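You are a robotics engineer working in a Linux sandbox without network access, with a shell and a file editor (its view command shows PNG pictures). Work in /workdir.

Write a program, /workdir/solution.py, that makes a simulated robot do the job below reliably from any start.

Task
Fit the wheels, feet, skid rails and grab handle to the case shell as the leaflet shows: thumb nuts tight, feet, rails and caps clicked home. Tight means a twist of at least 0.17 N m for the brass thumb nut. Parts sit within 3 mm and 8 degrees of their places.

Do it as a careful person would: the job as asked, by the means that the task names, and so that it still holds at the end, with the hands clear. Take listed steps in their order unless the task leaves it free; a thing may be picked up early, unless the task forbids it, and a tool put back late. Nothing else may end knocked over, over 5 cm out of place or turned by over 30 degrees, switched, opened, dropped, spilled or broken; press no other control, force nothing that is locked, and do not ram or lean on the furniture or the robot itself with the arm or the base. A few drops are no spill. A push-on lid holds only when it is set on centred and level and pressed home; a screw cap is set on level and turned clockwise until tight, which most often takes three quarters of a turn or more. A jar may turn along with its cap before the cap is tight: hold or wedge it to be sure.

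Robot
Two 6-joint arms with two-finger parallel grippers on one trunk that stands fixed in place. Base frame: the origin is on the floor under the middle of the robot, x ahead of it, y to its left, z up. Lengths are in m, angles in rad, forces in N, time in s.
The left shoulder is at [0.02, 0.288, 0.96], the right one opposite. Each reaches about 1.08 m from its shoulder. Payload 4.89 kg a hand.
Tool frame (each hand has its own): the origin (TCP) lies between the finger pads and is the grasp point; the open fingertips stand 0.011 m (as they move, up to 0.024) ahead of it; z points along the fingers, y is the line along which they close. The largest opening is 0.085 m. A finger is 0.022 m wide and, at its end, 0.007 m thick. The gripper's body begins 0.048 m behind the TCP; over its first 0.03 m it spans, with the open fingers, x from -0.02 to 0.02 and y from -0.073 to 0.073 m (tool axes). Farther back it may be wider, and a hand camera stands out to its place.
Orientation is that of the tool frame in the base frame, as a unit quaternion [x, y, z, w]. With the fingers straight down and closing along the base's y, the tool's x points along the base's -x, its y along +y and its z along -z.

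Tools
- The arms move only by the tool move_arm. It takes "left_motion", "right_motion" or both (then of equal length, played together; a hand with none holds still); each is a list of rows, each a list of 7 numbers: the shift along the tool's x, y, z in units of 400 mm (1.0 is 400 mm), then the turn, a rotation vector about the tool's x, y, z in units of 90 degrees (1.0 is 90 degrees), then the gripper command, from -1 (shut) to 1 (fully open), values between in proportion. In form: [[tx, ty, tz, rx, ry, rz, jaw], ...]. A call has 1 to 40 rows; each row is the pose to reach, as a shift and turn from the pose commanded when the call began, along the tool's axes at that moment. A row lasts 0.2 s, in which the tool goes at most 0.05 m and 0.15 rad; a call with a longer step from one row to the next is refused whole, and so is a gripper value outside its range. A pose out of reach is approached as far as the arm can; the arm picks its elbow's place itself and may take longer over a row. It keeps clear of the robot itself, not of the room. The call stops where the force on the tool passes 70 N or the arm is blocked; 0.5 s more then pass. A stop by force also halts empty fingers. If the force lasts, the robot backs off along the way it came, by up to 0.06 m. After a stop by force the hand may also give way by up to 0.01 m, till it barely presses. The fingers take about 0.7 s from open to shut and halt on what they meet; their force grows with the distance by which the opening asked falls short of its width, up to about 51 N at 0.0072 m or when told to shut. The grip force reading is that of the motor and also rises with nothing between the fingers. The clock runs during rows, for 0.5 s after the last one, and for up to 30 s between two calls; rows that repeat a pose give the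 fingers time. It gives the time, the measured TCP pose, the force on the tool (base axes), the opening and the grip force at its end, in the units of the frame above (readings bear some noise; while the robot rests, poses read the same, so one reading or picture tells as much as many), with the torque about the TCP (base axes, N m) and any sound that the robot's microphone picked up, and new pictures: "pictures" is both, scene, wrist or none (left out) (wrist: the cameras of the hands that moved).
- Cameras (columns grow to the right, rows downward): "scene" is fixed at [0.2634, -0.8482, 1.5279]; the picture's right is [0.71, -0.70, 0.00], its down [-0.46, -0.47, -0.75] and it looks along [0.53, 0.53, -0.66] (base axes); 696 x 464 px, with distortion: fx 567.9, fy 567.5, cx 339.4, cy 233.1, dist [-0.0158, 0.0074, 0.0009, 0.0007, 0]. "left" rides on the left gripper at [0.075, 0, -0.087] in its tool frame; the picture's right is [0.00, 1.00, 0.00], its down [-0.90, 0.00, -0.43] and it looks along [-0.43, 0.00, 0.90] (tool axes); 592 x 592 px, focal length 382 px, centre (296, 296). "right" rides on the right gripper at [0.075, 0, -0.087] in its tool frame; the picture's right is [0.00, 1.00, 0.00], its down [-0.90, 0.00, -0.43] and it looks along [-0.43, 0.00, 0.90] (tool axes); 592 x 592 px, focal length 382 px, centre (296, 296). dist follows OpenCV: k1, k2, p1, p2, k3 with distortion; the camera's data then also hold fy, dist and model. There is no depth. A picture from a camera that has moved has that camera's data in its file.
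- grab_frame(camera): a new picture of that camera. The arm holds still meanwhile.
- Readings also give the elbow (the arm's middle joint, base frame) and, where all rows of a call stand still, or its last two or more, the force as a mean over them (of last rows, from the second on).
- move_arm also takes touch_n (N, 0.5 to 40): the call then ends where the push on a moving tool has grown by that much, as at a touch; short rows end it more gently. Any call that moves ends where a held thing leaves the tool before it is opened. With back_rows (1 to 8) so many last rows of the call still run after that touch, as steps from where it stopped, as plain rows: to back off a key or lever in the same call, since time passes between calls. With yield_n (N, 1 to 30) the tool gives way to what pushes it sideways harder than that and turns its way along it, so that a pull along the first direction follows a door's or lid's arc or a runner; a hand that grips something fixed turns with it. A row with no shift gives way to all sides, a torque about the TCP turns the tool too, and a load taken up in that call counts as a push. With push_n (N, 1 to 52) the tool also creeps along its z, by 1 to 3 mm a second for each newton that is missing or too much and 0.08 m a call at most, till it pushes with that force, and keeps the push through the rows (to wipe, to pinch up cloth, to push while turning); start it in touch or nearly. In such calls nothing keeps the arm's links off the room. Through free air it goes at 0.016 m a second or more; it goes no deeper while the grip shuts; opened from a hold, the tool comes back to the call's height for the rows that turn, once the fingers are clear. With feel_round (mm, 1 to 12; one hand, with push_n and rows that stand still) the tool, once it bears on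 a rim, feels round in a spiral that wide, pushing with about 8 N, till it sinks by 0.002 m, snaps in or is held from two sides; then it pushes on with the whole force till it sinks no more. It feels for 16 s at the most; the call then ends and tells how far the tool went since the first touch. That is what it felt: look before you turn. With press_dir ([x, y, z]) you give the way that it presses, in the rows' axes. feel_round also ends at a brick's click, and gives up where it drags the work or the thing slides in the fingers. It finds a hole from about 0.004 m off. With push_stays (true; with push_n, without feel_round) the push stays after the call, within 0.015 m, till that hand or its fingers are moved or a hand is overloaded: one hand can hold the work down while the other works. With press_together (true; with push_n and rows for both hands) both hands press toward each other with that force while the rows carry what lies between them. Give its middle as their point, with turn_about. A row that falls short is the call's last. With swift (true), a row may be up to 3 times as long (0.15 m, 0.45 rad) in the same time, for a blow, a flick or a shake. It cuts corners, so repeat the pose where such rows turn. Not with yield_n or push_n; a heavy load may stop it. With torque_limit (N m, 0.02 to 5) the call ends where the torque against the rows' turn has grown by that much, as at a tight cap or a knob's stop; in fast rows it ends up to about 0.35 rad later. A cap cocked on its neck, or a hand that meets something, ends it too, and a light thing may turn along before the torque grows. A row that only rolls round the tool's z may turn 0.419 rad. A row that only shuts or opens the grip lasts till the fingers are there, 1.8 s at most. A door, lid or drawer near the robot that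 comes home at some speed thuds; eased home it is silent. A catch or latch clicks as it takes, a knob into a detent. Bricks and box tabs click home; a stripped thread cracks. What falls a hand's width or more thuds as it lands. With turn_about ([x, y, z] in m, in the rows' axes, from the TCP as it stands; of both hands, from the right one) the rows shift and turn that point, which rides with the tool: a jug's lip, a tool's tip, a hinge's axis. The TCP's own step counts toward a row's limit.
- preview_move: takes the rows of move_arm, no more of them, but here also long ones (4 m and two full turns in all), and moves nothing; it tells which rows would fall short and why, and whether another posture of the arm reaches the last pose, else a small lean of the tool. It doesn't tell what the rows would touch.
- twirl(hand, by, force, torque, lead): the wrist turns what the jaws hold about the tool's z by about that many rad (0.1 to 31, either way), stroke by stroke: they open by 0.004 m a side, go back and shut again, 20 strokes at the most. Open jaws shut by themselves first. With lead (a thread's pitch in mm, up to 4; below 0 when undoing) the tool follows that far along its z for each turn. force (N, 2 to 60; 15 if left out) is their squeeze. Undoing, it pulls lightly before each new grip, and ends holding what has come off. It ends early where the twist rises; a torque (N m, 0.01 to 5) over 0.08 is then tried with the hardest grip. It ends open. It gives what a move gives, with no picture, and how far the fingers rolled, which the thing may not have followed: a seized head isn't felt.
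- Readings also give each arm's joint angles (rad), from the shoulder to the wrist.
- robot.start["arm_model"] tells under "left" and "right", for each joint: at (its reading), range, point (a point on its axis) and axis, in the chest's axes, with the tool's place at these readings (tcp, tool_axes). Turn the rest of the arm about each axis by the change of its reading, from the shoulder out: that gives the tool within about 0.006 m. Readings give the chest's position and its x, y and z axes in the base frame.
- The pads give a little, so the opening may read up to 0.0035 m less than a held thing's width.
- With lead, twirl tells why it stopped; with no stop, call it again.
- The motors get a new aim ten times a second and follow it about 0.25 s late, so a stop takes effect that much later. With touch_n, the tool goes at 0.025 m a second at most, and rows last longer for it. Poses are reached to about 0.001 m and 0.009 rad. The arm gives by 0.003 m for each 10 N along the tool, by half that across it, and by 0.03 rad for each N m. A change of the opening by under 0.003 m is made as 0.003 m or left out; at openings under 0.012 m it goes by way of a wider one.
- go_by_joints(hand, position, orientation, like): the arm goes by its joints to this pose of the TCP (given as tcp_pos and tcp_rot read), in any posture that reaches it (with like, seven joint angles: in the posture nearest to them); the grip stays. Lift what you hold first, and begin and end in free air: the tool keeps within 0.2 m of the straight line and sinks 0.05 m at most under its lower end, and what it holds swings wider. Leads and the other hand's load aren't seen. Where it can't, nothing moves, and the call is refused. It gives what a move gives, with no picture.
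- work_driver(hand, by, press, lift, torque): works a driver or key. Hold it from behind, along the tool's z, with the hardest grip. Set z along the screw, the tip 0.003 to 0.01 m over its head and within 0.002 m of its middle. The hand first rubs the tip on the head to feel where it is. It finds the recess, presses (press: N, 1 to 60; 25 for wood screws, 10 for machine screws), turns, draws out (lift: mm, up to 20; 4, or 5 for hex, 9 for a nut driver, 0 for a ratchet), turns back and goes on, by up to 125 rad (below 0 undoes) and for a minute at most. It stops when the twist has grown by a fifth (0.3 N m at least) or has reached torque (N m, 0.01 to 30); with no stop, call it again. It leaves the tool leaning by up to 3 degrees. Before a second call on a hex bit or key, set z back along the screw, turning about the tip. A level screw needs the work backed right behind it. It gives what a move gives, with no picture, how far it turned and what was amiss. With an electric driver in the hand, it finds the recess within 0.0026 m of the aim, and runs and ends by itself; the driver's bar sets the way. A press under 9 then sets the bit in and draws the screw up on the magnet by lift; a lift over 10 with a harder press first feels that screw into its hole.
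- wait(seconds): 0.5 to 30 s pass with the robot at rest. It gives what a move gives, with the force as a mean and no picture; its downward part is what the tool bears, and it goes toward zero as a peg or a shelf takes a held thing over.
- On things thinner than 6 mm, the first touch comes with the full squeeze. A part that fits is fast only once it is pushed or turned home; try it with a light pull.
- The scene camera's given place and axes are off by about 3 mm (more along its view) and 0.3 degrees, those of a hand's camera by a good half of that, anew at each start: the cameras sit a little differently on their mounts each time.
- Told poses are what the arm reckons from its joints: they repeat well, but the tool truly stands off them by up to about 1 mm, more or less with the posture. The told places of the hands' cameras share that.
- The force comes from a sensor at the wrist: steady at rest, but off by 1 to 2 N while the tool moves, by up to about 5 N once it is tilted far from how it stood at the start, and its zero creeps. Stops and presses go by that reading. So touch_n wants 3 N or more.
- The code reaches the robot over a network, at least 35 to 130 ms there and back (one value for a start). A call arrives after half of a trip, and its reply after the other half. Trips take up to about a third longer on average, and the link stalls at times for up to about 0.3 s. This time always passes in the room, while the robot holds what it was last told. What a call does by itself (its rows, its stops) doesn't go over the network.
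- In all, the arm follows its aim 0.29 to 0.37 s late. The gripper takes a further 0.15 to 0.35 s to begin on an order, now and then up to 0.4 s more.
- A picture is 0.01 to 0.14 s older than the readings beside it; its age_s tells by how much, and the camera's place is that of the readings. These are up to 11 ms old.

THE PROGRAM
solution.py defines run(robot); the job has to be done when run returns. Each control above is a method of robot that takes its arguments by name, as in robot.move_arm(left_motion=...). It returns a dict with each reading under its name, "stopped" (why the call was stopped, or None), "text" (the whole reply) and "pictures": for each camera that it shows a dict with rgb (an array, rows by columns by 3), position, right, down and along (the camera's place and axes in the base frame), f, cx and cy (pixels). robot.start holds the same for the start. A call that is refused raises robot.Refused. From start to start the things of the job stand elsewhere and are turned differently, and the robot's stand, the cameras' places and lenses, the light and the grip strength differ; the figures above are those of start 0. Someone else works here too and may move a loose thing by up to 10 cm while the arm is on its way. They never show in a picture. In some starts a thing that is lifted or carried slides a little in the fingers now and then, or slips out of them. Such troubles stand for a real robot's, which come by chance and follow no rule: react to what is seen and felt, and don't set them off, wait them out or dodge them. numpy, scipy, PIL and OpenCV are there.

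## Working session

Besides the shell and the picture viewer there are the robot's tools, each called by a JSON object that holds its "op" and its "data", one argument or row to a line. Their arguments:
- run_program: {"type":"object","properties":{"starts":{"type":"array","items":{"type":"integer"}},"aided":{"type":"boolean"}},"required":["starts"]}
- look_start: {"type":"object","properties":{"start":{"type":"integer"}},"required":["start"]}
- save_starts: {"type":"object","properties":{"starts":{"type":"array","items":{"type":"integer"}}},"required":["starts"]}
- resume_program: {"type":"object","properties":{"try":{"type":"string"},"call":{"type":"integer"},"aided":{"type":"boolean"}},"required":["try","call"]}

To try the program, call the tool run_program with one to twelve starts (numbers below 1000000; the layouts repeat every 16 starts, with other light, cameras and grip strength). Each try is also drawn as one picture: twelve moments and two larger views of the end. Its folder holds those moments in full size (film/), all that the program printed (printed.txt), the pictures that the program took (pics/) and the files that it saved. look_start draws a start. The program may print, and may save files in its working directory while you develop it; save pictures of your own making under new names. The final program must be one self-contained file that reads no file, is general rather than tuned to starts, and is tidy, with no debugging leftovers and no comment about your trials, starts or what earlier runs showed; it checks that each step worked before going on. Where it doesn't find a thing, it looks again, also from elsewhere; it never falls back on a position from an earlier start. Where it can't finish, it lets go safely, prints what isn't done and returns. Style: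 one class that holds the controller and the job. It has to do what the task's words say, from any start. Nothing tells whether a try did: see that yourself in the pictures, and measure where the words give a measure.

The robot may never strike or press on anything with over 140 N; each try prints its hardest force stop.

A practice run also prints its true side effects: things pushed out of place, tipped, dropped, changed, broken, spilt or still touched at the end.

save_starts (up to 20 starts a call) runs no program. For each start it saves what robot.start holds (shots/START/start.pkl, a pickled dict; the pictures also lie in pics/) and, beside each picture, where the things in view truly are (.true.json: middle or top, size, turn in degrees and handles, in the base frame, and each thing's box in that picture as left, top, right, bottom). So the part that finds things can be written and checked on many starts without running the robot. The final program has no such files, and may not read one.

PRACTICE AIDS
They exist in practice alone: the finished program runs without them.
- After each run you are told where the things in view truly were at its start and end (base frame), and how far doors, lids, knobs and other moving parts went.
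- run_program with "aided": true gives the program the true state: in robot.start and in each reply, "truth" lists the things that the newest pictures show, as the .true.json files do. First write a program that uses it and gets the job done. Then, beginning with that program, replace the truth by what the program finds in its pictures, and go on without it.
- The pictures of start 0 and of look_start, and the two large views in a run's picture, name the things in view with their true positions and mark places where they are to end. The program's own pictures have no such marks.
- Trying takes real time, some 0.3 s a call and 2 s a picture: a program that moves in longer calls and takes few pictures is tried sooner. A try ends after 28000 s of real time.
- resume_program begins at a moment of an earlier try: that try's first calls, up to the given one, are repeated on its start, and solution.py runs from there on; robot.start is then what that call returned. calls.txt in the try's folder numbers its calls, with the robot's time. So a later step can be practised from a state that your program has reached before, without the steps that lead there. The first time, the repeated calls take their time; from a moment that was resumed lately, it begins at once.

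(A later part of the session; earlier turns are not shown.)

```bash
cd /workdir && cat src/a_geo.py src/b_arm.py
```

```text
"""Fits wheels, feet, skid rails and grab handle to a case shell, in the leaflet's order.

The hand cameras find every part by its colour and measure it by fitting the edges of its shape. The shell is slid
to where the arms reach all its studs. Each part is then picked up, measured in the fingers, lined up with its seat,
let down by touch, pressed or screwed home, and checked in a picture.
"""
import math
from functools import lru_cache
from itertools import product, takewhile
from types import SimpleNamespace as Record

import cv2
import numpy as np
from scipy.spatial import ConvexHull, KDTree
from scipy.spatial.transform import Rotation

MM = 0.001
DEGREE = math.pi / 180
EX, EY, EZ = np.eye(3)
HANDS = ('left', 'right')


# ---------------------------------------------------------------- poses

def frame(position=(0, 0, 0), axes=None):
    pose = np.eye(4)
    pose[:3, 3] = position
    if axes is not None:
        pose[:3, :3] = axes
    return pose


def turn(vector):
    return cv2.Rodrigues(np.asarray(vector, float))[0]


def turn_vector(axes):
    return Rotation.from_matrix(axes).as_rotvec()


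def spin(angle, axis=EZ):
    return frame(axes=turn(axis * angle))


def inverse(pose):
    return frame(-pose[:3, :3].T @ pose[:3, 3], pose[:3, :3].T)


def apply(pose, points):
    return np.asarray(points) @ pose[:3, :3].T + pose[:3, 3]


def shifted(pose, shift):
    moved = np.array(pose)
    moved[..., :3, 3] += shift
    return moved


def turned(pose, vector, centre):
    """The pose turned about a point."""
    axes = turn(vector)
    return frame(centre + axes @ (pose[:3, 3] - centre), axes @ pose[:3, :3])


def unit(vector):
    return vector / np.linalg.norm(vector, axis=-1, keepdims=True)


def swing(start, end):
    """The shortest turn that brings one direction to another."""
    axis = np.cross(start, end)
    sine = np.linalg.norm(axis)
    return (axis / sine if sine > 1e-9 else EY) * math.atan2(sine, start @ end)


def line(start, end, step=45 * MM, angle=0.13):
    """Poses on the straight way from one pose to another, the first left out."""
    shift, vector = end[:3, 3] - start[:3, 3], turn_vector(end[:3, :3] @ start[:3, :3].T)
    count = math.ceil(max(np.linalg.norm(shift) / step, np.linalg.norm(vector) / angle, 0.5))
    return [frame(start[:3, 3] + shift * k / count, turn(vector * k / count) @ start[:3, :3])
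            for k in range(1, count + 1)]


# ---------------------------------------------------------------- shapes (given in mm)

def box(x0, x1, y0, y1, z0, z1):
    return np.array([(x, y, z) for x in (x0, x1) for y in (y0, y1) for z in (z0, z1)], float)


def ring(radius, z, x=0, y=0, sides=40):
    angle = np.arange(sides) * 2 * np.pi / sides
    return np.c_[x + radius * np.cos(angle), y + radius * np.sin(angle), np.full(sides, z)]


def lathe(profile, x=0, y=0, sides=40):
    return np.vstack([ring(radius, z, x, y, sides) for radius, z in profile])


def rectangle(x0, x1, y0, y1, z):
    return np.array([(x0, y0, z), (x1, y0, z), (x1, y1, z), (x0, y1, z)], float)


def rounded(half_x, half_y, corner, z0, z1, fillet):
    """A block with round corners and a round top edge."""
    levels = [(corner, z0)] + [(corner - fillet * (1 - math.cos(a)) + 0.01, z1 - fillet * (1 - math.sin(a)))
                               for a in np.linspace(0, np.pi / 2, 6)]
    return np.vstack([lathe(levels, sx * (half_x - corner), sy * (half_y - corner), 28)
                      for sx in (-1, 1) for sy in (-1, 1)])


def mirrored(solids, axis):
    """The solids and their mirror images across one axis."""
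    return list(solids) + [solid * (1 - 2 * axis) for solid in solids]


def depth_in(planes, points):
    """How far points lie outside a convex solid; below zero inside."""
    return (points @ planes[:, :3].T + planes[:, 3]).max(-1)


def outside(body, points):
    return np.min([depth_in(planes, points) for planes in body.planes], axis=0)


def lattice(low, high, step):
    """Evenly spread points that fill a box."""
    axes = [np.linspace(a, b, math.ceil((b - a) / step) + 1) for a, b in zip(low, high)]
    return np.stack(np.meshgrid(*axes, indexing='ij'), -1).reshape(-1, len(axes))


def solid_body(solids):
    """A body of convex solids."""
    hulls = [ConvexHull(points * MM) for points in solids]
    corners = [hull.points[hull.vertices] for hull in hulls]
    middles = [(c.min(0) + c.max(0)) / 2 for c in corners]
    vertices = np.vstack(corners)
    middle = (vertices.min(0) + vertices.max(0)) / 2
    return Record(hulls=hulls, planes=[np.unique(hull.equations.round(7), axis=0) for hull in hulls],
                  corners=corners, middles=middles, vertices=vertices, middle=middle,
                  radii=[np.linalg.norm(c - m, axis=1).max() for c, m in zip(corners, middles)],
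                  radius=np.linalg.norm(vertices - middle, axis=1).max())


def edged_body(solids, marks=(), faint=(), step=1.5):
    """A body with sample points on its edges and on the marks on its faces. A mark is an outline, the way it faces and
    its weight. Faint solids show no usable edges."""
    body = solid_body(list(solids) + list(faint))
    samples = []

    def sample(a, b, face_a, face_b, sharp, least=0.0):
        count = max(1, round(np.linalg.norm(b - a) / (step * MM)))
        along = (np.arange(count)[:, None] + 0.5) / count
        weight = max(np.linalg.norm(b - a) / count / (step * MM), least)
        return np.c_[a + along * (b - a), np.tile(np.r_[unit(b - a), face_a, face_b, sharp, weight], (count, 1))]

    for index, hull in enumerate(body.hulls[:len(solids)]):
        own = []
        for face, (corners, neighbours) in enumerate(zip(hull.simplices, hull.neighbors)):
            for k, other in enumerate(neighbours):
                bend = hull.equations[face, :3] @ hull.equations[other, :3]
                if other > face and bend < 0.99999:
                    a, b = hull.points[np.delete(corners, k)]
                    own.append(sample(a, b, hull.equations[face, :3], hull.equations[other, :3], bend < 0.85))
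        own = np.vstack(own)
        for other, planes in enumerate(body.planes):
            if other != index:
                own = own[depth_in(planes, own[:, :3]) > 0.05 * MM]
        samples.append(own)
    for outline, normal, weight in marks:
        samples += [sample(a * MM, b * MM, normal, normal, True, 0.6) * np.r_[np.ones(13), weight]
                    for a, b in zip(outline, np.roll(outline, 1, 0))]
    samples = np.vstack(samples)
    body.points, body.tangents, body.face_a, body.face_b = np.split(samples[:, :12], 4, axis=1)
    body.sharp, body.weights = samples[:, 12] > 0, samples[:, 13]
    return body


def skin(solids, step):
    """Points spread over the faces of convex solids."""
    points = []
    for hull in solid_body(solids).hulls:
        for a, b, c in hull.points[hull.simplices]:
            count = math.ceil(max(np.linalg.norm(side) for side in (b - a, c - a, c - b)) / (step * MM))
            points += [a + (i * (b - a) + j * (c - a)) / count for i in range(count + 1) for j in range(count + 1 - i)]
    points = np.array(points)
    return points[np.unique(np.round(points / (0.7 * step * MM)), axis=0, return_index=True)[1]]


def hidden(points, eye, body, pose, margin=-0.15 * MM):
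    """Which points the body, grown by the margin, hides from the eye."""
    back = inverse(pose)
    points, eye = apply(back, points), apply(back, eye)
    rays = points - eye
    squares = (rays ** 2).sum(1)

    def passing(middle, radius):
        closest = np.clip(rays @ (middle - eye) / squares, 0, 1)
        return ((eye + closest[:, None] * rays - middle) ** 2).sum(1) < (radius + 2 * abs(margin)) ** 2

    result = np.zeros(len(points), bool)
    if not passing(body.middle, body.radius).any():
        return result
    for planes, middle, radius in zip(body.planes, body.middles, body.radii):
        near = np.flatnonzero(passing(middle, radius) & ~result)
        if len(near):
            start = planes[:, :3] @ eye + planes[:, 3] - margin
            slope = rays[near] @ planes[:, :3].T
            crossing = -start / np.where(np.abs(slope) < 1e-12, 1e-12, slope)
            enter = np.where(slope < 0, crossing, 0).max(1)
            leave = np.where(slope >= 0, crossing, 1).min(1)
            result[near] = enter < np.minimum(leave, 1)
    return result


# ---------------------------------------------------------------- the arms

ARM_BASE = np.array([0.06, -0.42, 0.96])
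UPPER_ARM, FOREARM, SIDE_STEP, WRIST, HAND = 0.425, 0.392, 0.134, 0.1, 0.242
JOINT_LOW = np.array([-2.8, -1.5, 0.25, -1.0, 0.4, -2.9])
JOINT_HIGH = np.array([2.8, 1.85, 2.7, 3.0, 2.75, 2.9])
MIRROR = {'left': np.array([1.0, -1, 1]), 'right': np.ones(3)}
FULL_OPENING = 85 * MM
CAMERA = np.array([75, 0, -87]) * MM
DOWN = turn(EY * math.pi)


def arm_posture(hand, poses):
    """For tool poses, the joint angles (NaN out of reach) and the places of the wrist's three housings."""
    mirror = MIRROR[hand]
    axes = poses[..., :3, :3] * np.outer(mirror, mirror)
    ahead = axes[..., 2]
    outer = poses[..., :3, 3] * mirror - ARM_BASE - HAND * ahead
    with np.errstate(invalid='ignore'):
        pan = np.arctan2(outer[..., 1], outer[..., 0]) - np.arcsin(SIDE_STEP / np.hypot(outer[..., 0], outer[..., 1]))
        out = np.stack([np.cos(pan), np.sin(pan), 0 * pan], -1)
        side = np.cross(EZ, out)
        link = unit(np.cross(ahead, side))
        inner = outer - WRIST * link
        far, high = (inner * out).sum(-1), inner[..., 2]
        elbow = np.arccos((far ** 2 + high ** 2 - UPPER_ARM ** 2 - FOREARM ** 2) / (2 * UPPER_ARM * FOREARM))
        lift = np.arctan2(far, high) - np.arctan2(FOREARM * np.sin(elbow), UPPER_ARM + FOREARM * np.cos(elbow))
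        joints = np.stack([pan, lift, elbow, lift + elbow - np.arctan2(-link[..., 2], (link * out).sum(-1)),
                           np.arccos((ahead * side).sum(-1)),
                           np.arctan2((link * axes[..., 1]).sum(-1), -(link * axes[..., 0]).sum(-1))], -1)
    return joints, (np.stack([outer, inner, inner - SIDE_STEP * side], -2) + ARM_BASE) * mirror


def tool_pose(hand, joints):
    pan, lift, elbow, tilt, bend, roll = joints
    out, side = np.array([math.cos(pan), math.sin(pan), 0]), np.array([-math.sin(pan), math.cos(pan), 0])
    link = math.cos(lift + elbow - tilt) * out - math.sin(lift + elbow - tilt) * EZ
    ahead = math.cos(bend) * side + math.sin(bend) * np.cross(side, link)
    across = -math.cos(roll) * link - math.sin(roll) * np.cross(ahead, link)
    position = ARM_BASE + SIDE_STEP * side + WRIST * link + HAND * ahead
    for length, angle in ((UPPER_ARM, lift), (FOREARM, lift + elbow)):
        position = position + length * (math.sin(angle) * out + math.cos(angle) * EZ)
    mirror = MIRROR[hand]
    return frame(position * mirror, np.c_[across, np.cross(ahead, across), ahead] * np.outer(mirror, mirror))


def reachable(hand, poses):
    joints = arm_posture(hand, poses)[0]
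    return ((joints > JOINT_LOW) & (joints < JOINT_HIGH)).all(-1)


def within_reach(hand, pose):
    """The pose, drawn level toward the arm's base until the arm spans the distance."""
    inward = unit((ARM_BASE * MIRROR[hand] - pose[:3, 3]) * (1, 1, 0))
    options = shifted(np.tile(pose, (200, 1, 1)), np.arange(200)[:, None] * 2 * MM * inward)
    return options[np.argmax(arm_posture(hand, options)[0][:, 2] > JOINT_LOW[2] - 0.05)]


def fingertip(opening):
    """How far the fingertips stand ahead of the tool's origin."""
    return math.sqrt((57.1 * MM) ** 2 - (opening / 2 - 4.9 * MM) ** 2) - 32.9 * MM


@lru_cache(None)
def gripper_solids(millimetres):
    """The fingers at an opening, and the rest of the hand."""
    half, tip = millimetres / 2, fingertip(millimetres * MM) / MM
    knuckle = [(13, half + 2, tip - 38), (13, half + 14, tip - 38), (13, half + 30, tip - 44),
               (18, half + 2, tip - 55), (13, half + 31, tip - 52), (19.5, 7, -80),
               (14, 61 + 0.08 * millimetres, -60 - 0.33 * millimetres)]
    fingers = [box(-11, 11, half, half + 7, tip - 37.5, tip), box(-7.5, 7.5, half + 5, half + 12, tip - 40, tip - 7)]
    rest_of_hand = [np.vstack([rectangle(-20, 20, -21, 21, -48), box(-30, 30, -40, 40, -105, -78)]),
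                    lathe([(38, -200), (38, -100)], sides=12), box(-56, -30, -16, 16, -126, -79),
                    np.array([(x, y, z) for y in (-16, 16) for x, z in ((64, -91), (84, -80), (100, -108), (79, -119))])]
    return mirrored(fingers, EY), mirrored([np.vstack(mirrored([np.array(knuckle)], EX))], EY) + rest_of_hand


@lru_cache(None)
def gripper_body(millimetres):
    """What of the hand can stand in its camera's picture."""
    fingers, others = gripper_solids(millimetres)
    return solid_body(fingers + others[:3])


@lru_cache(None)
def gripper_points(millimetres):
    fingers, others = gripper_solids(millimetres)
    return skin(fingers, 5), skin(others, 10)
```

```bash
cd /workdir && cat src/c_kit.py
```

```text
# ---------------------------------------------------------------- the kit (given in mm)

TABLE = 0.74
SHELL_TOP = 40
UNSEEN, BLUE, DARK, GREY, WHITE, TEAL, RED, ORANGE, BRASS, WOOD = range(10)
STUDS = [(x, y) for x in (-135.5, 135.5) for y in (-24.2, 80)]
STUD_HOLES = [(0, -52.1), (0, 52.1)]
WHEEL_PLACES = [(x, 27.9) for x in (-135.5, 135.5)]
FOOT_PEGS = [(x, -76) for x in (-135.5, 135.5)]
HANDLE_PEGS = [(x, -68.1) for x in (-54.2, 54.2)]
RAIL_PEGS = [(x, y) for x in (-72.5, 72.5) for y in (-12, 68)]
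PEGS = [(FOOT_PEGS, 6, 54), (HANDLE_PEGS, 4, 55.7), (RAIL_PEGS, 3.2, 48)]
TYRE = ((32, 3), (31.7, 6.5), (30.8, 8.8), (29.5, 10.2), (27.8, 11), (26, 11.1))
HALF_TURN = [spin(0), spin(math.pi)]
CORNERS = (0, -5, 5, -9, 9)
ROUND = [spin(k * 15 * DEGREE) for k in range(24)]


def holes(radius, places, top, bottom=0):
    return [(ring(radius, z, x, y, 24), normal, 1) for x, y in places for z, normal in ((top, EZ), (bottom, -EZ))]


def pegs(places, radius, top, bottom=38):
    return [lathe([(radius, bottom), (radius, top - 2), (radius - 1.1, top)], x, y, 16) for x, y in places]


def seats(places, height, axes=None):
    return [frame(np.array([x, y, height]) * MM, axes) for x, y in places]


def rest(body, up):
    """The pose of a body that lies on the table with one of its directions upward."""
    axes = turn(swing(unit(np.array(up, float)), EZ))
    middle = axes @ body.middle
    return frame((-middle[0], -middle[1], TABLE - (body.vertices @ axes[2]).min()), axes)


def grip(point, across, width, bites, asides=(0,), angles=range(0, 360, 5), alongs=(0,)):
    """The ways to pinch a thing at a point, or some mm along its y from there: tool poses in its frame, from some
    angles round the line along which the fingers close, with the fingertips so many mm past the point and so many
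    aside of it."""
    across, holds, costs = unit(np.array(across, float)), [], []
    first = -EZ if abs(across[2]) < 0.5 else EX
    first = unit(first - across * (first @ across))
    for angle, bite, aside, along, side in product(angles, bites, asides, alongs, (across, -across)):
        ahead = turn(across * angle * DEGREE) @ first
        holds.append(frame((point + along * EY) * MM, np.c_[np.cross(side, ahead), side, ahead])
                     @ frame((aside * MM, 0, bite * MM - fingertip(width * MM))))
        costs.append(0.4 * bites.index(bite) / len(bites) + 0.04 * abs(aside) + 0.02 * along)
    return Record(point=np.array(point) * MM, width=width * MM, least=(width - 4) * MM, holds=np.array(holds),
                  costs=np.array(costs))


def rough_grips(body, pose):
    """Level pinches across the middle of a thing as it lies, the narrowest first. The thing may turn in the fingers
    as they shut."""
    points, pinches = np.vstack([body.points, body.vertices]) - body.middle, []
    for yaw in range(0, 180, 10):
        across, along, _ = turn(EZ * yaw * DEGREE) @ pose[:3, :3]
        spread = points[np.abs(points @ along) < 25 * MM] @ across
        pinches.append((np.ptp(spread) / MM, (body.middle + across * (spread.max() + spread.min()) / 2) / MM, across))
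    for width, point, across in sorted(pinches, key=lambda pinch: pinch[0]):
        if width * MM < FULL_OPENING - 8 * MM:
            yield Record(**{**vars(grip(point, across, width, (8, 4, 0, -4), (0, -8, 8))), 'least': 3 * MM})


def tipped(degrees):
    return math.sin(degrees * DEGREE), 0, math.cos(degrees * DEGREE)


def turns_matter(sort, pose):
    """Whether a thing in this pose looks different when it is turned about the upright."""
    return len(sort.spins) < len(ROUND) or abs(pose[2, 2]) < 0.99


def same_way_up(sort, pose, other):
    return max((pose @ symmetry)[2, :3] @ other[2, :3] for symmetry in sort.spins) > math.cos(12 * DEGREE)


def nearest_rest(sort, pose):
    return max(sort.rests, key=lambda way: max((pose @ symmetry)[2, :3] @ way[2, :3] for symmetry in sort.spins))


def stages_to(sort, pose):
    """The ways to set a thing down, from its first way to the one in which it lies or will come to rest."""
    resting = nearest_rest(sort, pose)
    return [*takewhile(lambda stage: not same_way_up(sort, stage, resting), sort.stages), resting]


def yawed(sort, resting, spot):
    """The poses of a thing that rests in one way at a spot, turned all round."""
    return [shifted(spin(yaw * DEGREE) @ resting, (*spot, 0))
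            for yaw in (range(0, 360, 45) if turns_matter(sort, resting) else [0])]


def kind(name, body, colours, count, ups, stages=(), level=0, trim=(), drop=0, clicks=(), **facts):
    """One sort of thing. It rests with one of its ups upward, and comes with the first, so many mm above the table.
    A fallen one is righted by way of the stages, the nearest to its first way first. It is seated with the first of
    its grips."""
    return Record(name=name, body=body, colours=colours, trim=trim, count=count, drop=drop, clicks=clicks,
                  rests=[rest(body, up) for up in ups], stages=[rest(body, up) for up in (ups[0], *stages)],
                  comes=shifted(rest(body, ups[0]), EZ * level * MM), **facts)


SHELL = kind(
    'shell', edged_body(
        [rounded(170, 102, 21.5, 0, 40, 6.5)] + pegs(STUDS, 3.1, 91.1, 81),
        [(rectangle(-35.3, 35.3, 24.9, 55.4, 40), EZ, 1)]
        + [(ring(radius - 1.25, top, x, y, 20), EZ, 1) for places, radius, top in PEGS for x, y in places],
        pegs(STUDS, 2.9, 83) + [peg for sizes in PEGS for peg in pegs(*sizes)], step=2.5),
    (TEAL,), 1, [EZ], trim=(WHITE, DARK, GREY, ORANGE, BRASS, RED), spins=[spin(0)],
    grips=[grip((x, y, 62), EX, 40, (10, 4)) for x, y in WHEEL_PLACES])
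KEEPER_RACK = Record(
    name='keeper rack', colours=(WOOD,), trim=(),
    body=solid_body([box(-86, 86, -71, 71, 0, 5)] + mirrored([box(-81, 81, 37, 47, 5, 17)], EY)))
WHEEL_RACK = Record(
    name='wheel rack', colours=(WOOD,), trim=(),
    body=solid_body([box(-86, 86, -41, 41, 0, 6)] + mirrored([box(30, 60, -23, 23, 5, 12)], EX)))
HOUSING = kind(
    'housing', edged_body(
        mirrored([box(-20, 20, 36.2, 66, 0, 38.6)], EY) + mirrored([box(13.1, 20, -4.7, 4.7, 0, 29.6)], EX)
        + mirrored(mirrored([box(13.1, 20, 4.7, 36.2, 0, 38.6)], EX), EY), holes(4, STUD_HOLES, 38.6)),
    (DARK,), 2, [EZ, -EZ, EX, EY], [EY], trim=(GREY,), spins=HALF_TURN, seats=seats(WHEEL_PLACES, SHELL_TOP),
    entry=51.1, slack=3,
    grips=[grip((0, 0, 22), EX, 40, (10, 4)), grip((0, 0, 19.3), EX, 40, (10, 2, -6), alongs=(0, 25, 48)),
           grip((0, 0, 19.3), EZ, 38.6, (10, 2, -6), alongs=(0, 25, 42))])
WHEEL = kind(
    'wheel', edged_body(
        [lathe([(radius, side * z) for radius, z in TYRE for side in (-1, 1)], sides=60),
         lathe([(3.9, -18.8), (3.9, 18.8)], sides=20)],
        holes(21.3, [(0, 0)], 11.1, -11.1)),
    (ORANGE,), 2, [EX, tipped(17.5)], level=8, trim=(GREY, DARK, WHITE),
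    spins=ROUND + [pose @ spin(math.pi, EX) for pose in ROUND],
    seats=seats(WHEEL_PLACES, 73.5, turn(-EY * math.pi / 2)),
    entry=9, slack=6.5, grips=[grip((0, 0, 0), EZ, 22, (-11, -14)), grip((0, 0, 0), EY, 64, (8, 4))])
KEEPER = kind(
    'keeper', edged_body(
        mirrored([box(-20, 20, 34.6, 66.1, -2.4, 2.4)], EY) + mirrored([box(13.1, 20, -34.6, 34.6, -2.4, 2.4)], EX),
        holes(3.8, STUD_HOLES, 2.4, -2.4)),
    (GREY,), 2, [EZ], level=17, spins=HALF_TURN + [pose @ spin(math.pi, EX) for pose in HALF_TURN],
    seats=seats(WHEEL_PLACES, 81), entry=12.5, slack=8, drop=4,
    grips=[grip((0, 0, 0), EX, 40, (5, 3, 1.5, 0)), grip((0, 0, 0), EX, 40, (5, 1.5, 0), alongs=(25, 50))])
NUT = kind(
    'thumb nut', edged_body([lathe([(12.5, 4.3), (12.5, 11.1), (12, 12)])],
                            holes(3.25, [(0, 0)], 12)
                            + [(ring(radius, z, sides=24), -EZ, 1) for radius, z in ((4.4, 0), (7.5, 0), (7.6, 4.3))],
                            [lathe([(7.5, 0), (7.5, 4.7)], sides=24)], step=1),
    (BRASS, WOOD), 4, [EZ, -EZ, EX], [tipped(35), tipped(68), EX], trim=(WHITE,), spins=ROUND,
    seats=seats(STUDS, 83.6), entry=7.5, slack=9,
    grips=[grip((0, 0, 8), EY, 24, (6, 4, 2), angles=[0]), grip((0, 0, 8), EY, 24, (5, 3, 1.5), CORNERS)])
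FOOT = kind(
    'foot', edged_body([lathe([(14.9, 0), (14.9, 12), (12.4, 58.3), (12.4, 63.2), (9.55, 66)])],
                       [(ring(6.5, 0), -EZ, 1)], step=1),
    (DARK,), 2, [(1, 0, -0.057), EZ, -EZ], trim=(GREY,), spins=ROUND, seats=seats(FOOT_PEGS, SHELL_TOP),
    entry=14, slack=9, clicks=[(0, 0, 66)],
    grips=[grip((0, 0, 36), EY, 27.5, (10, 6, 3)), grip((0, 0, 33), EZ, 66, (8, 5))])
RAIL = kind(
    'rail', edged_body([np.vstack([box(-8, 8, -60, 60, 0, 9), rounded(8, 60, 3, 9, 15.7, 3)])],
                       [(ring(3.5, 0, 0, y), -EZ, 1) for y in (-40, 40)]
                       + [(np.array([(x * side, -57, z), (x * side, 57, z)]), side * EX, weight)
                          for side in (-1, 1) for x, z, weight in ((8, 9.5, 0.15), (7.2, 14.7, 0.5))]),
    (GREY, DARK), 2, [EZ, -EZ, EX, EY], [EY], spins=HALF_TURN, seats=seats([(-72.5, 28), (72.5, 28)], SHELL_TOP),
    entry=8, slack=5, clicks=[(0, 0, 15.7), (0, 40, 15.7), (0, -40, 15.7)],
    grips=[grip((0, 0, 9), EX, 16, (5, 3, 1, -1, -3)), grip((0, 0, 8), EX, 16, (5, 2, -1), alongs=(0, 25, 45)),
           grip((0, 0, 8), EZ, 15.7, (5, 2, -1), alongs=(0, 25, 48))])
HANDLE = kind(
    'handle', edged_body(
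        mirrored([box(33, 67, -12, 12, 0, 5), box(33, 40, -10, 10, 5, 26)], EX)
        + [np.vstack([box(-40, 40, -10, 10, 26, 31.5), rectangle(-38, 38, -8, 8, 33.5)])],
        holes(4.5, [(-54.2, 0), (54.2, 0)], 5)),
    (DARK,), 1, [EZ, -EZ, (0, 1, -0.075)], [(0, 0.3, 1), EY, tipped(70)], trim=(GREY,), spins=HALF_TURN,
    seats=seats([(0, -68.1)], SHELL_TOP), entry=15.7, slack=3,
    grips=[grip((0, 0, 29), EY, 20, (8, 4)), grip((0, 0, 20), EX, 80, (6, 3, 0), CORNERS),
           grip((50, 0, 2.5), EY, 24, (10, 6))])
CAP = kind(
    'cap', edged_body([lathe([(9, 0), (9, 12.4), (6.6, 15)])], [(ring(radius, 0), -EZ, 1) for radius in (4, 5.6)], step=1),
    (RED,), 2, [EZ, -EZ, EX], [tipped(25), EX], trim=(GREY, ORANGE), spins=ROUND, seats=seats(HANDLE_PEGS, 45),
    entry=10.7, slack=7.5, clicks=[(0, 0, 15)],
    grips=[grip((0, 0, 8), EY, 18, (4, 2, 0), angles=range(-20, 21, 5)), grip((0, 0, 7), EY, 18, (4, 2), CORNERS)])
STEPS = (HOUSING, WHEEL, KEEPER, NUT, FOOT, RAIL, HANDLE, CAP)
```

```bash
cd /workdir && cat src/d_see.py
```

```text
# ---------------------------------------------------------------- pictures

TABLE_COLOUR = np.array([158, 176, 190])
GAMMA = (255 * np.linspace(0, 1, 256) ** 1.5).astype(np.float32)


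def camera_pose(picture):
    axes = np.array([picture['right'], picture['down'], picture['along']]).T
    return frame(picture['position'], Rotation.from_matrix(axes).as_matrix())


def project(view, points):
    local = apply(inverse(view.pose), points)
    return view.centre + view.f * local[..., :2] / np.maximum(local[..., 2:], 0.01)


def pixels_at(image, where, blend=cv2.INTER_LINEAR):
    where = np.asarray(where, np.float32)
    return cv2.remap(image, where[..., 0], where[..., 1], blend, borderMode=cv2.BORDER_CONSTANT)


def colour_labels(rgb, gain):
    """The name of each pixel's colour, once the gain has taken out the camera's cast. Grey faces that mirror the
    table are as blue as it is, but darker."""
    red, green, blue = np.log(cv2.GaussianBlur(rgb.astype(np.float32), (0, 0), 0.9) * gain + 10).transpose(2, 0, 1)
    red, blue = red - green, blue - green
    darkness = cv2.morphologyEx(green * (blue - red > 0.115), cv2.MORPH_BLACKHAT, np.ones((51, 51), np.uint8))
    rules = [(DARK, (green < 3.6) & (red < 0.5)), (TEAL, red < np.where(green > 4.6, -0.26, -0.45)),
             (RED, (red > 0.4) & (blue > -0.5 * red)), (ORANGE, red > 0.42),
             (BRASS, (blue < -0.85) | (blue < -0.4) & (green > 5.3 + 0.8 * (blue + 0.4))),
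             (WOOD, (blue < -0.2) & (red > 0.04) & (green > 3.9)),
             (BLUE, (blue - red > 0.115 + 0.35 * np.maximum(darkness - 0.2, 0)) & (green > 4.25)),
             (DARK, green < 4.5), (GREY, green < 5.25)]
    return np.select([rule for _, rule in rules], [name for name, _ in rules], WHITE).astype(np.uint8)


def silhouette(view, body, pose):
    mask = np.zeros(view.rgb.shape[:2], np.uint8)
    for corners in body.corners:
        hull = cv2.convexHull(np.round(16 * project(view, apply(pose, corners))).astype(np.int32))
        cv2.fillConvexPoly(mask, hull, 1, shift=4)
    return mask


def grown(mask, reach):
    """The mask, or the heights, widened by so many cells; narrowed below zero."""
    disc = cv2.getStructuringElement(cv2.MORPH_ELLIPSE, (2 * abs(reach) + 1,) * 2)
    return (cv2.dilate if reach > 0 else cv2.erode)(mask, disc)


def visible_edges(view, body, pose, others):
    """The indices of the body's edge samples that the view shows."""
    eye = view.pose[:3, 3]
    sight = unit(apply(inverse(pose), eye) - body.points)
    a, b = (sight * body.face_a).sum(1), (sight * body.face_b).sum(1)
    index = np.flatnonzero((a * b < 0) | body.sharp & (np.minimum(a, b) > 0.12))
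    points = apply(pose, body.points[index])
    where = project(view, points)
    keep = ((points - eye) @ view.pose[:3, 2] > 0.03) & (where > 8).all(1) & (where < len(view.rgb) - 9).all(1)
    for other, other_pose, margin in [(view.gripper, view.tool, MM), (body, pose, -0.15 * MM), *others]:
        keep[keep] = ~hidden(points[keep], eye, other, other_pose, margin)
    return index[keep]


def edge_offsets(view, body, pose, index, spread):
    """For edge samples: their places, how they move across their edge in the picture for a shift in space, and the
    offset and strength of the best edge that the picture shows near them."""
    points = apply(pose, body.points[index])
    where = project(view, points)
    slopes = np.stack([project(view, points + axis * 0.01 * MM) - where for axis in np.eye(3)], -1) / (0.01 * MM)
    along = unit(np.einsum('nij,nj->ni', slopes, body.tangents[index] @ pose[:3, :3].T) + 1e-9)
    normals = along[:, ::-1] * (-1, 1)
    reach = math.ceil(1.5 * spread) + 2
    offsets = np.arange(-reach, reach + 0.1, 0.5)
    across = where[:, None] + normals[:, None] * offsets[:, None]
    colour = sum(pixels_at(view.image, across + k * along[:, None]) for k in (-1, 0, 1)) / 3
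    strength = np.linalg.norm(colour[:, 4:] - colour[:, :-4], axis=2)
    low, peak, high, offsets = strength[:, :-2], strength[:, 1:-1], strength[:, 2:], offsets[3:-3]
    merit = np.where((peak >= low) & (peak > high), np.sqrt(peak), 0) * np.exp(-0.5 * (offsets / spread) ** 2)
    best = np.arange(len(index)), merit.argmax(1)
    fine = 0.25 * (low[best] - high[best]) / np.minimum(low[best] - 2 * peak[best] + high[best], -1e-6)
    return (points, np.einsum('nij,ni->nj', slopes, normals), offsets[best[1]] + np.clip(fine, -0.25, 0.25),
            np.where(merit[best] > 0, peak[best], 0))


def edge_equations(view, body, pose, index, spread):
    """Weighted equations for the shift and the turn about the base's origin that bring some edge samples onto the
    edges in the picture, and how many of them lie on an edge out of how many."""
    if len(index) < 4:
        return np.zeros((0, 6)), np.zeros(0), np.zeros(2)
    points, slopes, offsets, strength = edge_offsets(view, body, pose, index, spread)
    sight = unit(body.points[index] - apply(inverse(pose), view.pose[:3, 3]))
    lengths = body.weights[index] * np.linalg.norm(np.cross(body.tangents[index], sight), axis=1)
    clear = np.minimum(strength / 18, 1) * lengths
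    weight = clear * np.minimum(strength / 18, 1) / (1 + (offsets / (0.4 * spread)) ** 2) ** 2
    scale = np.sqrt(weight * min(1, 40 / max(weight.sum(), 1))) / (0.25 * spread)
    tally = np.array([(clear * np.exp(-0.5 * (offsets / 0.8) ** 2)).sum(), lengths.sum()])
    return np.c_[slopes, np.cross(points, slopes)] * scale[:, None], offsets * scale, tally


def twist_map(axes, centre):
    """Turns a shift along some axes and a turn about a point into the same motion about the base's origin."""
    return np.block([[axes, np.cross(centre, axes.T).T], [np.zeros((3, 3)), axes]])


def twisted(pose, twist, axes, centre):
    return shifted(turned(pose, axes @ twist[3:], centre), axes @ twist[:3])


def fit_pose(views, body, start, doubt, others=(), axes=np.eye(3), centre=None, spread=6):
    """Fits a body's edges to the views, from a pose whose doubt is given in mm and degrees along and about the axes.
    Gives the pose and the share of its edges that the pictures show."""
    centre = apply(start, body.middle) if centre is None else centre
    stiffness = np.diag(1 / (np.array(doubt) * np.repeat([MM, DEGREE], 3) + 1e-7) ** 2)
    twist, pose, tally = np.zeros(6), start, np.zeros(2)
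    for reach in np.maximum(spread * 0.68 ** np.arange(math.ceil(2.6 * math.log(spread)) + 1), 1.5):
        rows, offsets, tallies = zip(*(edge_equations(view, body, pose, visible_edges(view, body, pose, others), reach)
                                       for view in views))
        rows, tally = np.vstack(rows) @ twist_map(axes, centre + axes @ twist[:3]), sum(tallies)
        twist += np.linalg.solve(rows.T @ rows + stiffness, rows.T @ np.concatenate(offsets) - stiffness @ twist)
        pose = twisted(start, twist, axes, centre)
    return pose, tally[0] / max(tally[1], 15)


def telling_edges(views, body, pose, rival, others):
    """Of the edges that a body has in this pose but not in a rival one, the share that the pictures show."""
    tally = np.array([1.5, 5])
    for view in views:
        index = visible_edges(view, body, pose, others)
        theirs = project(view, apply(rival, body.points[visible_edges(view, body, rival, others)]))
        gaps = KDTree(theirs).query(project(view, apply(pose, body.points[index])))[0]
        tally += edge_equations(view, body, pose, index[gaps > 2.5], 1.5)[2]
    return tally[0] / tally[1]


def stray_edges(views, body, pose):
    """How much edge the pictures show where the body has plain faces in this pose, by the length of its outline."""
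    stray, length = 0, 1
    for view in views:
        shape, eye = silhouette(view, body, pose), view.pose[:3, 3]
        edges = cv2.Canny(cv2.GaussianBlur(view.rgb, (0, 0), 0.8), 25, 45)
        pixels = np.argwhere(grown(shape, -2) & (edges > 0) & (view.labels != UNSEEN))[:, ::-1]
        sight = apply(inverse(pose), eye) - body.points
        own = apply(pose, body.points[np.maximum((sight * body.face_a).sum(1), (sight * body.face_b).sum(1)) > 0])
        own = own[~hidden(own, eye, body, pose)]
        stray += (KDTree(project(view, own)).query(pixels.reshape(-1, 2))[0] > 2.5).sum()
        length += (shape - grown(shape, -1)).sum()
    return min(stray / length, 1)


def shows_bare_table(view, body, pose):
    """Whether the view shows the table where a body should be."""
    if apply(inverse(view.pose) @ pose, body.vertices)[:, 2].min() < 0.1:
        return False
    labels = view.labels[grown(silhouette(view, body, pose), -2) > 0]
    return len(labels) > 60 and np.mean(labels == BLUE) > 0.6


def colour_match(views, sort, pose, others=()):
    """How much more the thing's colours fill its outline than they show just outside it."""
    counts, level = np.zeros((2, 2)), apply(pose, sort.body.middle)[2]
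    for view in views:
        shape, eye = silhouette(view, sort.body, pose), view.pose[:3, 3]
        for row, zone in zip(counts, (grown(shape, -1), grown(shape, 7) - grown(shape, 3))):
            pixels = np.argwhere(zone)
            stride = 1 + len(pixels) // 500
            pixels = pixels[::stride]
            labels = view.labels[tuple(pixels.T)]
            rays = np.c_[(pixels[:, ::-1] - view.centre) / view.f, np.ones(len(pixels))] @ view.pose[:3, :3].T
            points = eye + rays * (level - eye[2]) / np.minimum(rays[:, 2:], -0.05)
            keep = ~np.isin(labels, (UNSEEN, *sort.trim))
            for other in others:
                keep[keep] = ~hidden(points[keep], eye, *other)
            row += stride * np.isin(labels[keep], sort.colours).sum(), stride * keep.sum()
    inside, around = counts[:, 0] / np.maximum(counts[:, 1], 60)
    return inside - 0.7 * around


# ---------------------------------------------------------------- maps of the table

CELL = 2 * MM
MAP_CORNER = np.array([0.36, -0.96])
MAP_SHAPE = (490, 900)


def cells(points):
    index = np.rint((points[..., :2] - MAP_CORNER) / CELL).astype(np.int32)
    return np.clip(index[..., 0], 0, MAP_SHAPE[0] - 1), np.clip(index[..., 1], 0, MAP_SHAPE[1] - 1)


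def map_lens(view, height):
    """The projection from the map's cells at one height to the picture."""
    ground = np.array([[0, CELL, MAP_CORNER[0]], [CELL, 0, MAP_CORNER[1]], [0, 0, height], [0, 0, 1]])
    lens = np.array([[view.f, 0, view.centre[0]], [0, view.f, view.centre[1]], [0, 0, 1]])
    return lens @ inverse(view.pose)[:3] @ ground


def from_above(view, image, height):
    """The image laid out on the map, as if all that it shows lay at one height."""
    return cv2.warpPerspective(image, map_lens(view, height), MAP_SHAPE[::-1],
                               flags=cv2.INTER_NEAREST | cv2.WARP_INVERSE_MAP)


def in_picture(view, mask):
    """A mask on the table as the view shows it."""
    return cv2.warpPerspective(mask, map_lens(view, TABLE), view.labels.shape[::-1], flags=cv2.INTER_NEAREST)


def colour_share(views, colours, against, height):
    """For each cell at a height, the share of the views that see these colours there rather than the others."""
    votes = np.zeros(256, np.uint8)
    votes[list(against)] = 1
    votes[list(colours)] = 17
    seen = sum(cv2.LUT(from_above(view, view.labels, height), votes) for view in views[-15:])
    return (seen >> 4) / ((seen & 15) + np.float32(0.2))


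def largest_patch(mask):
    """The convex hull of the mask's largest patch."""
    outlines = cv2.findContours(mask.astype(np.uint8), cv2.RETR_EXTERNAL, cv2.CHAIN_APPROX_SIMPLE)[0]
    hull = np.zeros(MAP_SHAPE, np.uint8)
    if outlines:
        cv2.fillConvexPoly(hull, cv2.convexHull(max(outlines, key=cv2.contourArea)), 1)
    return hull


def likely_poses(views, sort, resting, area):
    """Where the colours on the map look like a thing that rests in this way, best first."""
    vertices = apply(resting, sort.body.vertices)
    low, high = vertices.min(0), vertices.max(0)
    step = max(CELL, math.sqrt(np.prod((high - low)[:2])) / 30)
    plane = lattice(low[:2] - 3 * step, high[:2] + 3 * step, step)
    heights = low[2] + (SHELL_TOP * MM if sort is SHELL else high[2] - low[2]) * np.array([0.1, 0.5, 0.9])
    gaps = [outside(sort.body, apply(inverse(resting), np.c_[plane, np.full(len(plane), z)])) for z in heights]
    sides = ConvexHull(vertices[:, :2]).equations
    nearest = (plane @ sides[:, :2].T + sides[:, 2]).max(1)
    shares = [colour_share(views, sort.colours, (BLUE, WOOD, TEAL), z) for z in heights]
    inside = [thinned(plane[gap < -0.5 * MM], 60) for gap in gaps]
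    border = thinned(plane[(nearest > 2 * MM) & (nearest < 3 * step)], 80)
    stride = round(step / CELL)
    near = grown((np.min(shares, axis=0) > 0.4).astype(np.uint8), 6) & area
    spots = np.argwhere(near[::stride, ::stride]) * stride
    places, starts = spots * CELL + MAP_CORNER, spots @ (MAP_SHAPE[1], 1)
    yaws = np.arange(0, 180 if turns_matter(sort, resting) else 1, 6) * DEGREE
    scores = np.zeros((len(yaws), len(places)))
    for score, yaw in zip(scores, yaws):
        for share, points in zip(shares, inside):
            for pattern, weight in ((points, 1 / sum(map(len, inside))), (border, -1 / (len(shares) * len(border)))):
                offsets = np.rint(pattern @ turn(-EZ * yaw)[:2, :2] / CELL).astype(int) @ (MAP_SHAPE[1], 1)
                score += weight * share.take(offsets[:, None] + starts, mode='clip').sum(0)
    best, found = scores.max(0, initial=0), []
    while len(found) < sort.count + 3 and best.max(initial=0) > 0.3:
        k = best.argmax()
        found.append(shifted(spin(yaws[scores[:, k].argmax()]) @ resting, np.r_[places[k], 0]))
        best[np.linalg.norm(places - places[k], axis=1) < max(0.7 * sort.body.radius, 15 * MM)] = 0
    return found


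def tumbled_poses(views, sort, point):
    """Poses near a point, in any attitude, at which a thing lies within its colours in all the views, best first. A
    swarm of poses climbs by ever smaller random steps."""
    chance, body = np.random.default_rng(0), sort.body
    points = 0.97 * (thinned(np.vstack([body.points, body.vertices]), 90) - body.middle)
    masks = [np.select([np.isin(view.labels, labels) for labels in (sort.colours, sort.trim, UNSEEN)],
                       np.float32([1, 0.85, 0.6])) for view in views]
    agility = 0.35 * body.radius / np.sqrt((points ** 2).sum(1)[:, None] - points ** 2).max(0)
    axes = Rotation.from_quat(chance.normal(size=(1500, 4))).as_matrix()
    places = point + chance.normal(size=(1500, 3)) * (5 * MM + 0.25 * body.radius)

    def fill(images, axes, places):
        spots = points @ axes.transpose(0, 2, 1) + places[:, None]
        return (np.prod([pixels_at(image, project(view, spots)).mean(1) for view, image in zip(views, images)], axis=0)
                - 30 * np.maximum(TABLE - spots[..., 2].min(1), 0))

    for size, count in (1, 400), (0.5, 200), (0.25, 100), (0.12, 60), (0.06, 60):
        images = [cv2.GaussianBlur(mask, (0, 0), 1 + 200 * size * body.radius) for mask in masks]
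        scores = fill(images, axes, places)
        best = np.argsort(-scores)[:count]
        axes, places, scores = axes[best], places[best], scores[best]
        for _ in range(6000 // count):
            steps = chance.normal(size=(2, count, 3)) * size * chance.random((2, count, 1))
            tried = axes @ Rotation.from_rotvec(steps[0] * agility).as_matrix(), places + 0.25 * body.radius * steps[1]
            new = fill(images, *tried)
            better = new > scores
            axes[better], places[better], scores[better] = tried[0][better], tried[1][better], new[better]
    found = []
    for k in np.argsort(-scores):
        pose = frame(places[k] - axes[k] @ body.middle, axes[k])
        if not any(same_way_up(sort, pose, other) for other in found):
            found.append(pose)
    return found[:8]


def thinned(points, count):
    return points[np.random.default_rng(0).permutation(len(points))[:count]]


def stamp(heights, body, pose):
    """Raises the map of heights to the body's top."""
    back = inverse(pose)
    for planes, corners in zip(body.planes, body.corners):
        rows, columns = cells(apply(pose, corners))
        window = np.s_[rows.min():rows.max() + 1, columns.min():columns.max() + 1]
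        faces = planes @ back
        level = np.moveaxis(np.mgrid[window], 0, -1) * CELL + MAP_CORNER
        rising = np.where(np.abs(faces[:, 2]) < 1e-6, 1e-6, faces[:, 2])
        limits = (0.4 * MM - level @ faces[:, :2].T - faces[:, 3]) / rising
        top, bottom = limits[..., rising > 0].min(-1), limits[..., rising < 0].max(-1)
        heights[window] = np.maximum(heights[window], np.where(top > bottom, top - 0.4 * MM, 0))


def outline(body, pose):
    """Points round a body, seen from above."""
    points = apply(pose, body.vertices)[:, :2]
    corners = points[ConvexHull(points).vertices]
    points = np.vstack([np.linspace(a, b, math.ceil(np.linalg.norm(b - a) / (10 * MM)), endpoint=False)
                        for a, b in zip(corners, np.roll(corners, 1, 0))])
    return points[np.unique(np.round(points / (6 * MM)), axis=0, return_index=True)[1]]


def footprint(body, pose):
    mask = np.zeros(MAP_SHAPE, np.uint8)
    cv2.fillConvexPoly(mask, cv2.convexHull(np.stack(cells(apply(pose, body.vertices))[::-1], -1)), 1)
    return mask


def find_racks(views, area):
    """The wooden racks on which the keepers and the wheels come."""
    wood = (colour_share(views, (WOOD,), (BLUE, TEAL), TABLE + 5 * MM) > 0.6).astype(np.uint8) & area
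    for reach in -2, 16, -28, 14:
        wood = grown(wood, reach)
    racks = []
    for patch in cv2.findContours(wood, cv2.RETR_EXTERNAL, cv2.CHAIN_APPROX_SIMPLE)[0]:
        corners = cv2.boxPoints(cv2.minAreaRect(patch))[:, ::-1] * CELL + MAP_CORNER
        short, long = sorted(np.diff(corners[:3], axis=0), key=np.linalg.norm)
        if np.linalg.norm(short) > 50 * MM and np.linalg.norm(long) > 120 * MM:
            racks.append(Record(sort=KEEPER_RACK if np.linalg.norm(short) > 110 * MM else WHEEL_RACK,
                                pose=shifted(spin(math.atan2(long[1], long[0])), (*corners.mean(0), TABLE))))
    return racks
```

```bash
cd /workdir && cat src/e_plan.py
```

```text
# ---------------------------------------------------------------- planning grasps

TAKE_GAP, RELEASE_GAP, LEAST_DROP = 6 * MM, 3 * MM, 6 * MM
THREAD_PITCH, TIGHT, FIRM_PUSH = 1 * MM, 0.26, 56
SEARCH = [(0, 0), *ring(0.9, 0, sides=6)[[0, 3, 1, 4, 2, 5], :2], *ring(1.7, 0, sides=8)[:, :2]]
MARGINS = ((1, np.inf), (2, 0.3), (4, 0.1))
WRIST_BALL = np.vstack([ring(60 * math.cos(a), -60 * math.sin(a), sides=8) for a in (0, 0.6, 1.2)]) * MM
SIGHTS = unit(np.array([(0.7, 0, -1), (0, 0.6, -1), (0, -0.6, -1)]))
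CLEAR_SIGHT = unit(np.array([-0.17, 0, 1]))


def upright_tool(position, yaw=0.0, lean=0.0):
    """Fingers down; a lean swings them away from the camera."""
    return frame(position, turn(EZ * yaw) @ DOWN @ turn(-EY * lean))


def hand_points(opening, shut_to=None):
    """Points of the fingers and of the rest of the hand; the fingertips as far ahead as at the narrower opening."""
    fingers, others = gripper_points(round(min(opening, FULL_OPENING) / MM))
    return fingers + EZ * (fingertip(shut_to or opening) - fingertip(opening)), others


def releasing_points(width):
    fingers, others = hand_points(width + 2 * RELEASE_GAP)
    return np.vstack([fingers, hand_points(width)[0]]), others


def effort(hand, poses, headroom=40 * MM, dip=1, skew=0.07):
    """How awkward each tool pose is for the arm: infinite where it is out of reach, its fingers close too far off
    the level or its camera's side dips too far."""
    cost = np.full(poses.shape[:-2], np.inf)
    level = (np.abs(poses[..., 2, 1]) < skew) & (poses[..., 2, 2] < -0.45) & (poses[..., 2, 0] > -dip)
    poses = poses[level]
    joints = arm_posture(hand, poses)[0]
    strain = (2 * np.arccos(np.minimum(-poses[:, 2, 2], 1)) ** 2 + 0.5 * np.maximum(-poses[:, 2, 0], 0)
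              + 3 * np.abs(poses[:, 2, 1]) + np.maximum(0.6 - joints[:, 2], 0) + 0.01 * joints[:, 5] ** 2)
    cost[level] = np.where(reachable(hand, poses) & reachable(hand, shifted(poses, EZ * headroom)), strain, np.inf)
    return cost


def placed_points(hand, poses, points):
    """Points that ride with the tool, and points on the wrist, for each tool pose."""
    wrist = arm_posture(hand, poses)[1][:, :, None] + WRIST_BALL
    return np.concatenate([points @ poses[:, :3, :3].transpose(0, 2, 1) + poses[:, None, :3, 3],
                           np.nan_to_num(wrist.reshape(len(poses), -1, 3))], axis=1)


def crowding(hand, poses, points, maps):
    """How near the hand comes to things at each tool pose: infinite where it would touch them."""
    fingers, others = points
    where = placed_points(hand, poses, np.vstack([fingers, others]))
    where[:, :len(fingers), 2] -= 1 * MM
    where[:, len(fingers):, 2] -= 4 * MM
    index, cost = cells(where), np.zeros(len(poses))
    for heights, (_, price) in zip(maps, MARGINS):
        cost += np.where((heights[index] > where[..., 2]).any(1), price, 0)
    return cost


def best_hold(hand, pinch, ends, bound=np.inf):
    """The cheapest way to hold a thing that suits every end of a move. An end gives the poses that the thing may have
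    there, the hand's points, the maps and the limits. Gives the cost and each end's pose of thing and tool."""
    first = ends[0].poses[None] @ pinch.holds[:, None]
    suited = np.isfinite(effort(hand, first, **ends[0].limits)).any(1)
    tools = [end.poses[None] @ pinch.holds[suited, None] for end in ends]
    efforts = [effort(hand, poses, **end.limits) for end, poses in zip(ends, tools)]
    least = pinch.costs[suited] + sum(costs.min(1) for costs in efforts)
    best = None
    for hold in np.argsort(least):
        if least[hold] >= bound:
            break
        total, picks = pinch.costs[suited][hold], []
        for end, options, costs in zip(ends, tools, efforts):
            usable = np.flatnonzero(total + costs[hold] < bound)
            if not len(usable):
                total = np.inf
                break
            costs = costs[hold, usable] + crowding(hand, options[hold, usable], end.points, end.maps)
            total += costs.min()
            picks.append((end.poses[usable[costs.argmin()]], options[hold, usable[costs.argmin()]]))
        if total < bound:
            bound, best = total, picks
    return (bound, best) if best else (np.inf, None)


def level_axes(tool):
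    """Level axes with y along the line on which the fingers close."""
    across = unit(tool[:3, 1] * (1, 1, 0))
    return np.c_[np.cross(across, EZ), across, EZ]


def stretch(hand, points):
    """How far points lie from an arm's base, seen from above."""
    return np.linalg.norm(points[..., :2] - (ARM_BASE * MIRROR[hand])[:2], axis=-1)


def nearest_hand(point):
    return min(HANDS, key=lambda hand: stretch(hand, point))


def level_poses(places, yaws):
    poses = np.tile(np.eye(4), (*np.shape(yaws), 1, 1))
    poses[..., 0, 0] = poses[..., 1, 1] = np.cos(yaws)
    poses[..., 1, 0], poses[..., 0, 1] = np.sin(yaws), -np.sin(yaws)
    poses[..., :2, 3], poses[..., 2, 3] = places, TABLE
    return poses


def heading(pose):
    return math.atan2(pose[1, 0], pose[0, 0])


def shell_gaps(poses, points):
    """For each pose of the shell, how far the nearest of some points lies outside its outline."""
    local = np.abs((points[:, :2] - poses[..., None, :2, 3]) @ poses[..., :2, :2])
    return np.linalg.norm(np.maximum(local - np.array([150, 82]) * MM, 0), axis=-1).min(-1) - 20 * MM


def seat_effort(hand, shells, sort, seat):
    """For each pose of the shell, how awkward it is for a hand to seat a part."""
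    across = math.pi / 2 * (sort is not HANDLE)
    leans = [0] if sort in (NUT, CAP) else [-30, -15, 0, 15, 30]
    tools = np.array([upright_tool(seat[:3, 3] + EZ * 40 * MM, across + yaw, lean * DEGREE)
                      for yaw in (0, math.pi) for lean in leans])
    return effort(hand, shells[:, None] @ tools, 60 * MM).min(1)


def wrist_turn(hand, start, end):
    """How far the wrist rolls about the tool's z between two poses."""
    first, last = arm_posture(hand, np.array([start, end]))[0][:, 5]
    return (last - first) * MIRROR[hand][1]


def nut_stroke(hand, stud, shell_heading):
    """The longest clockwise stroke on a stud that begins and ends with the fingers aside from the wheel: the tool's
    first pose and the angle."""
    aside = upright_tool((*stud, TABLE + 90.5 * MM + fingertip(NUT.grips[0].width)), shell_heading + math.pi / 2)
    roll = arm_posture(hand, aside)[0][5] * MIRROR[hand][1]
    first = roll % math.pi - math.pi
    begin, end = max(first - 0.55, JOINT_LOW[5] + 0.02), min(first + math.pi + 0.55, JOINT_HIGH[5] - 0.02)
    return aside @ spin(begin - roll), end - begin
```

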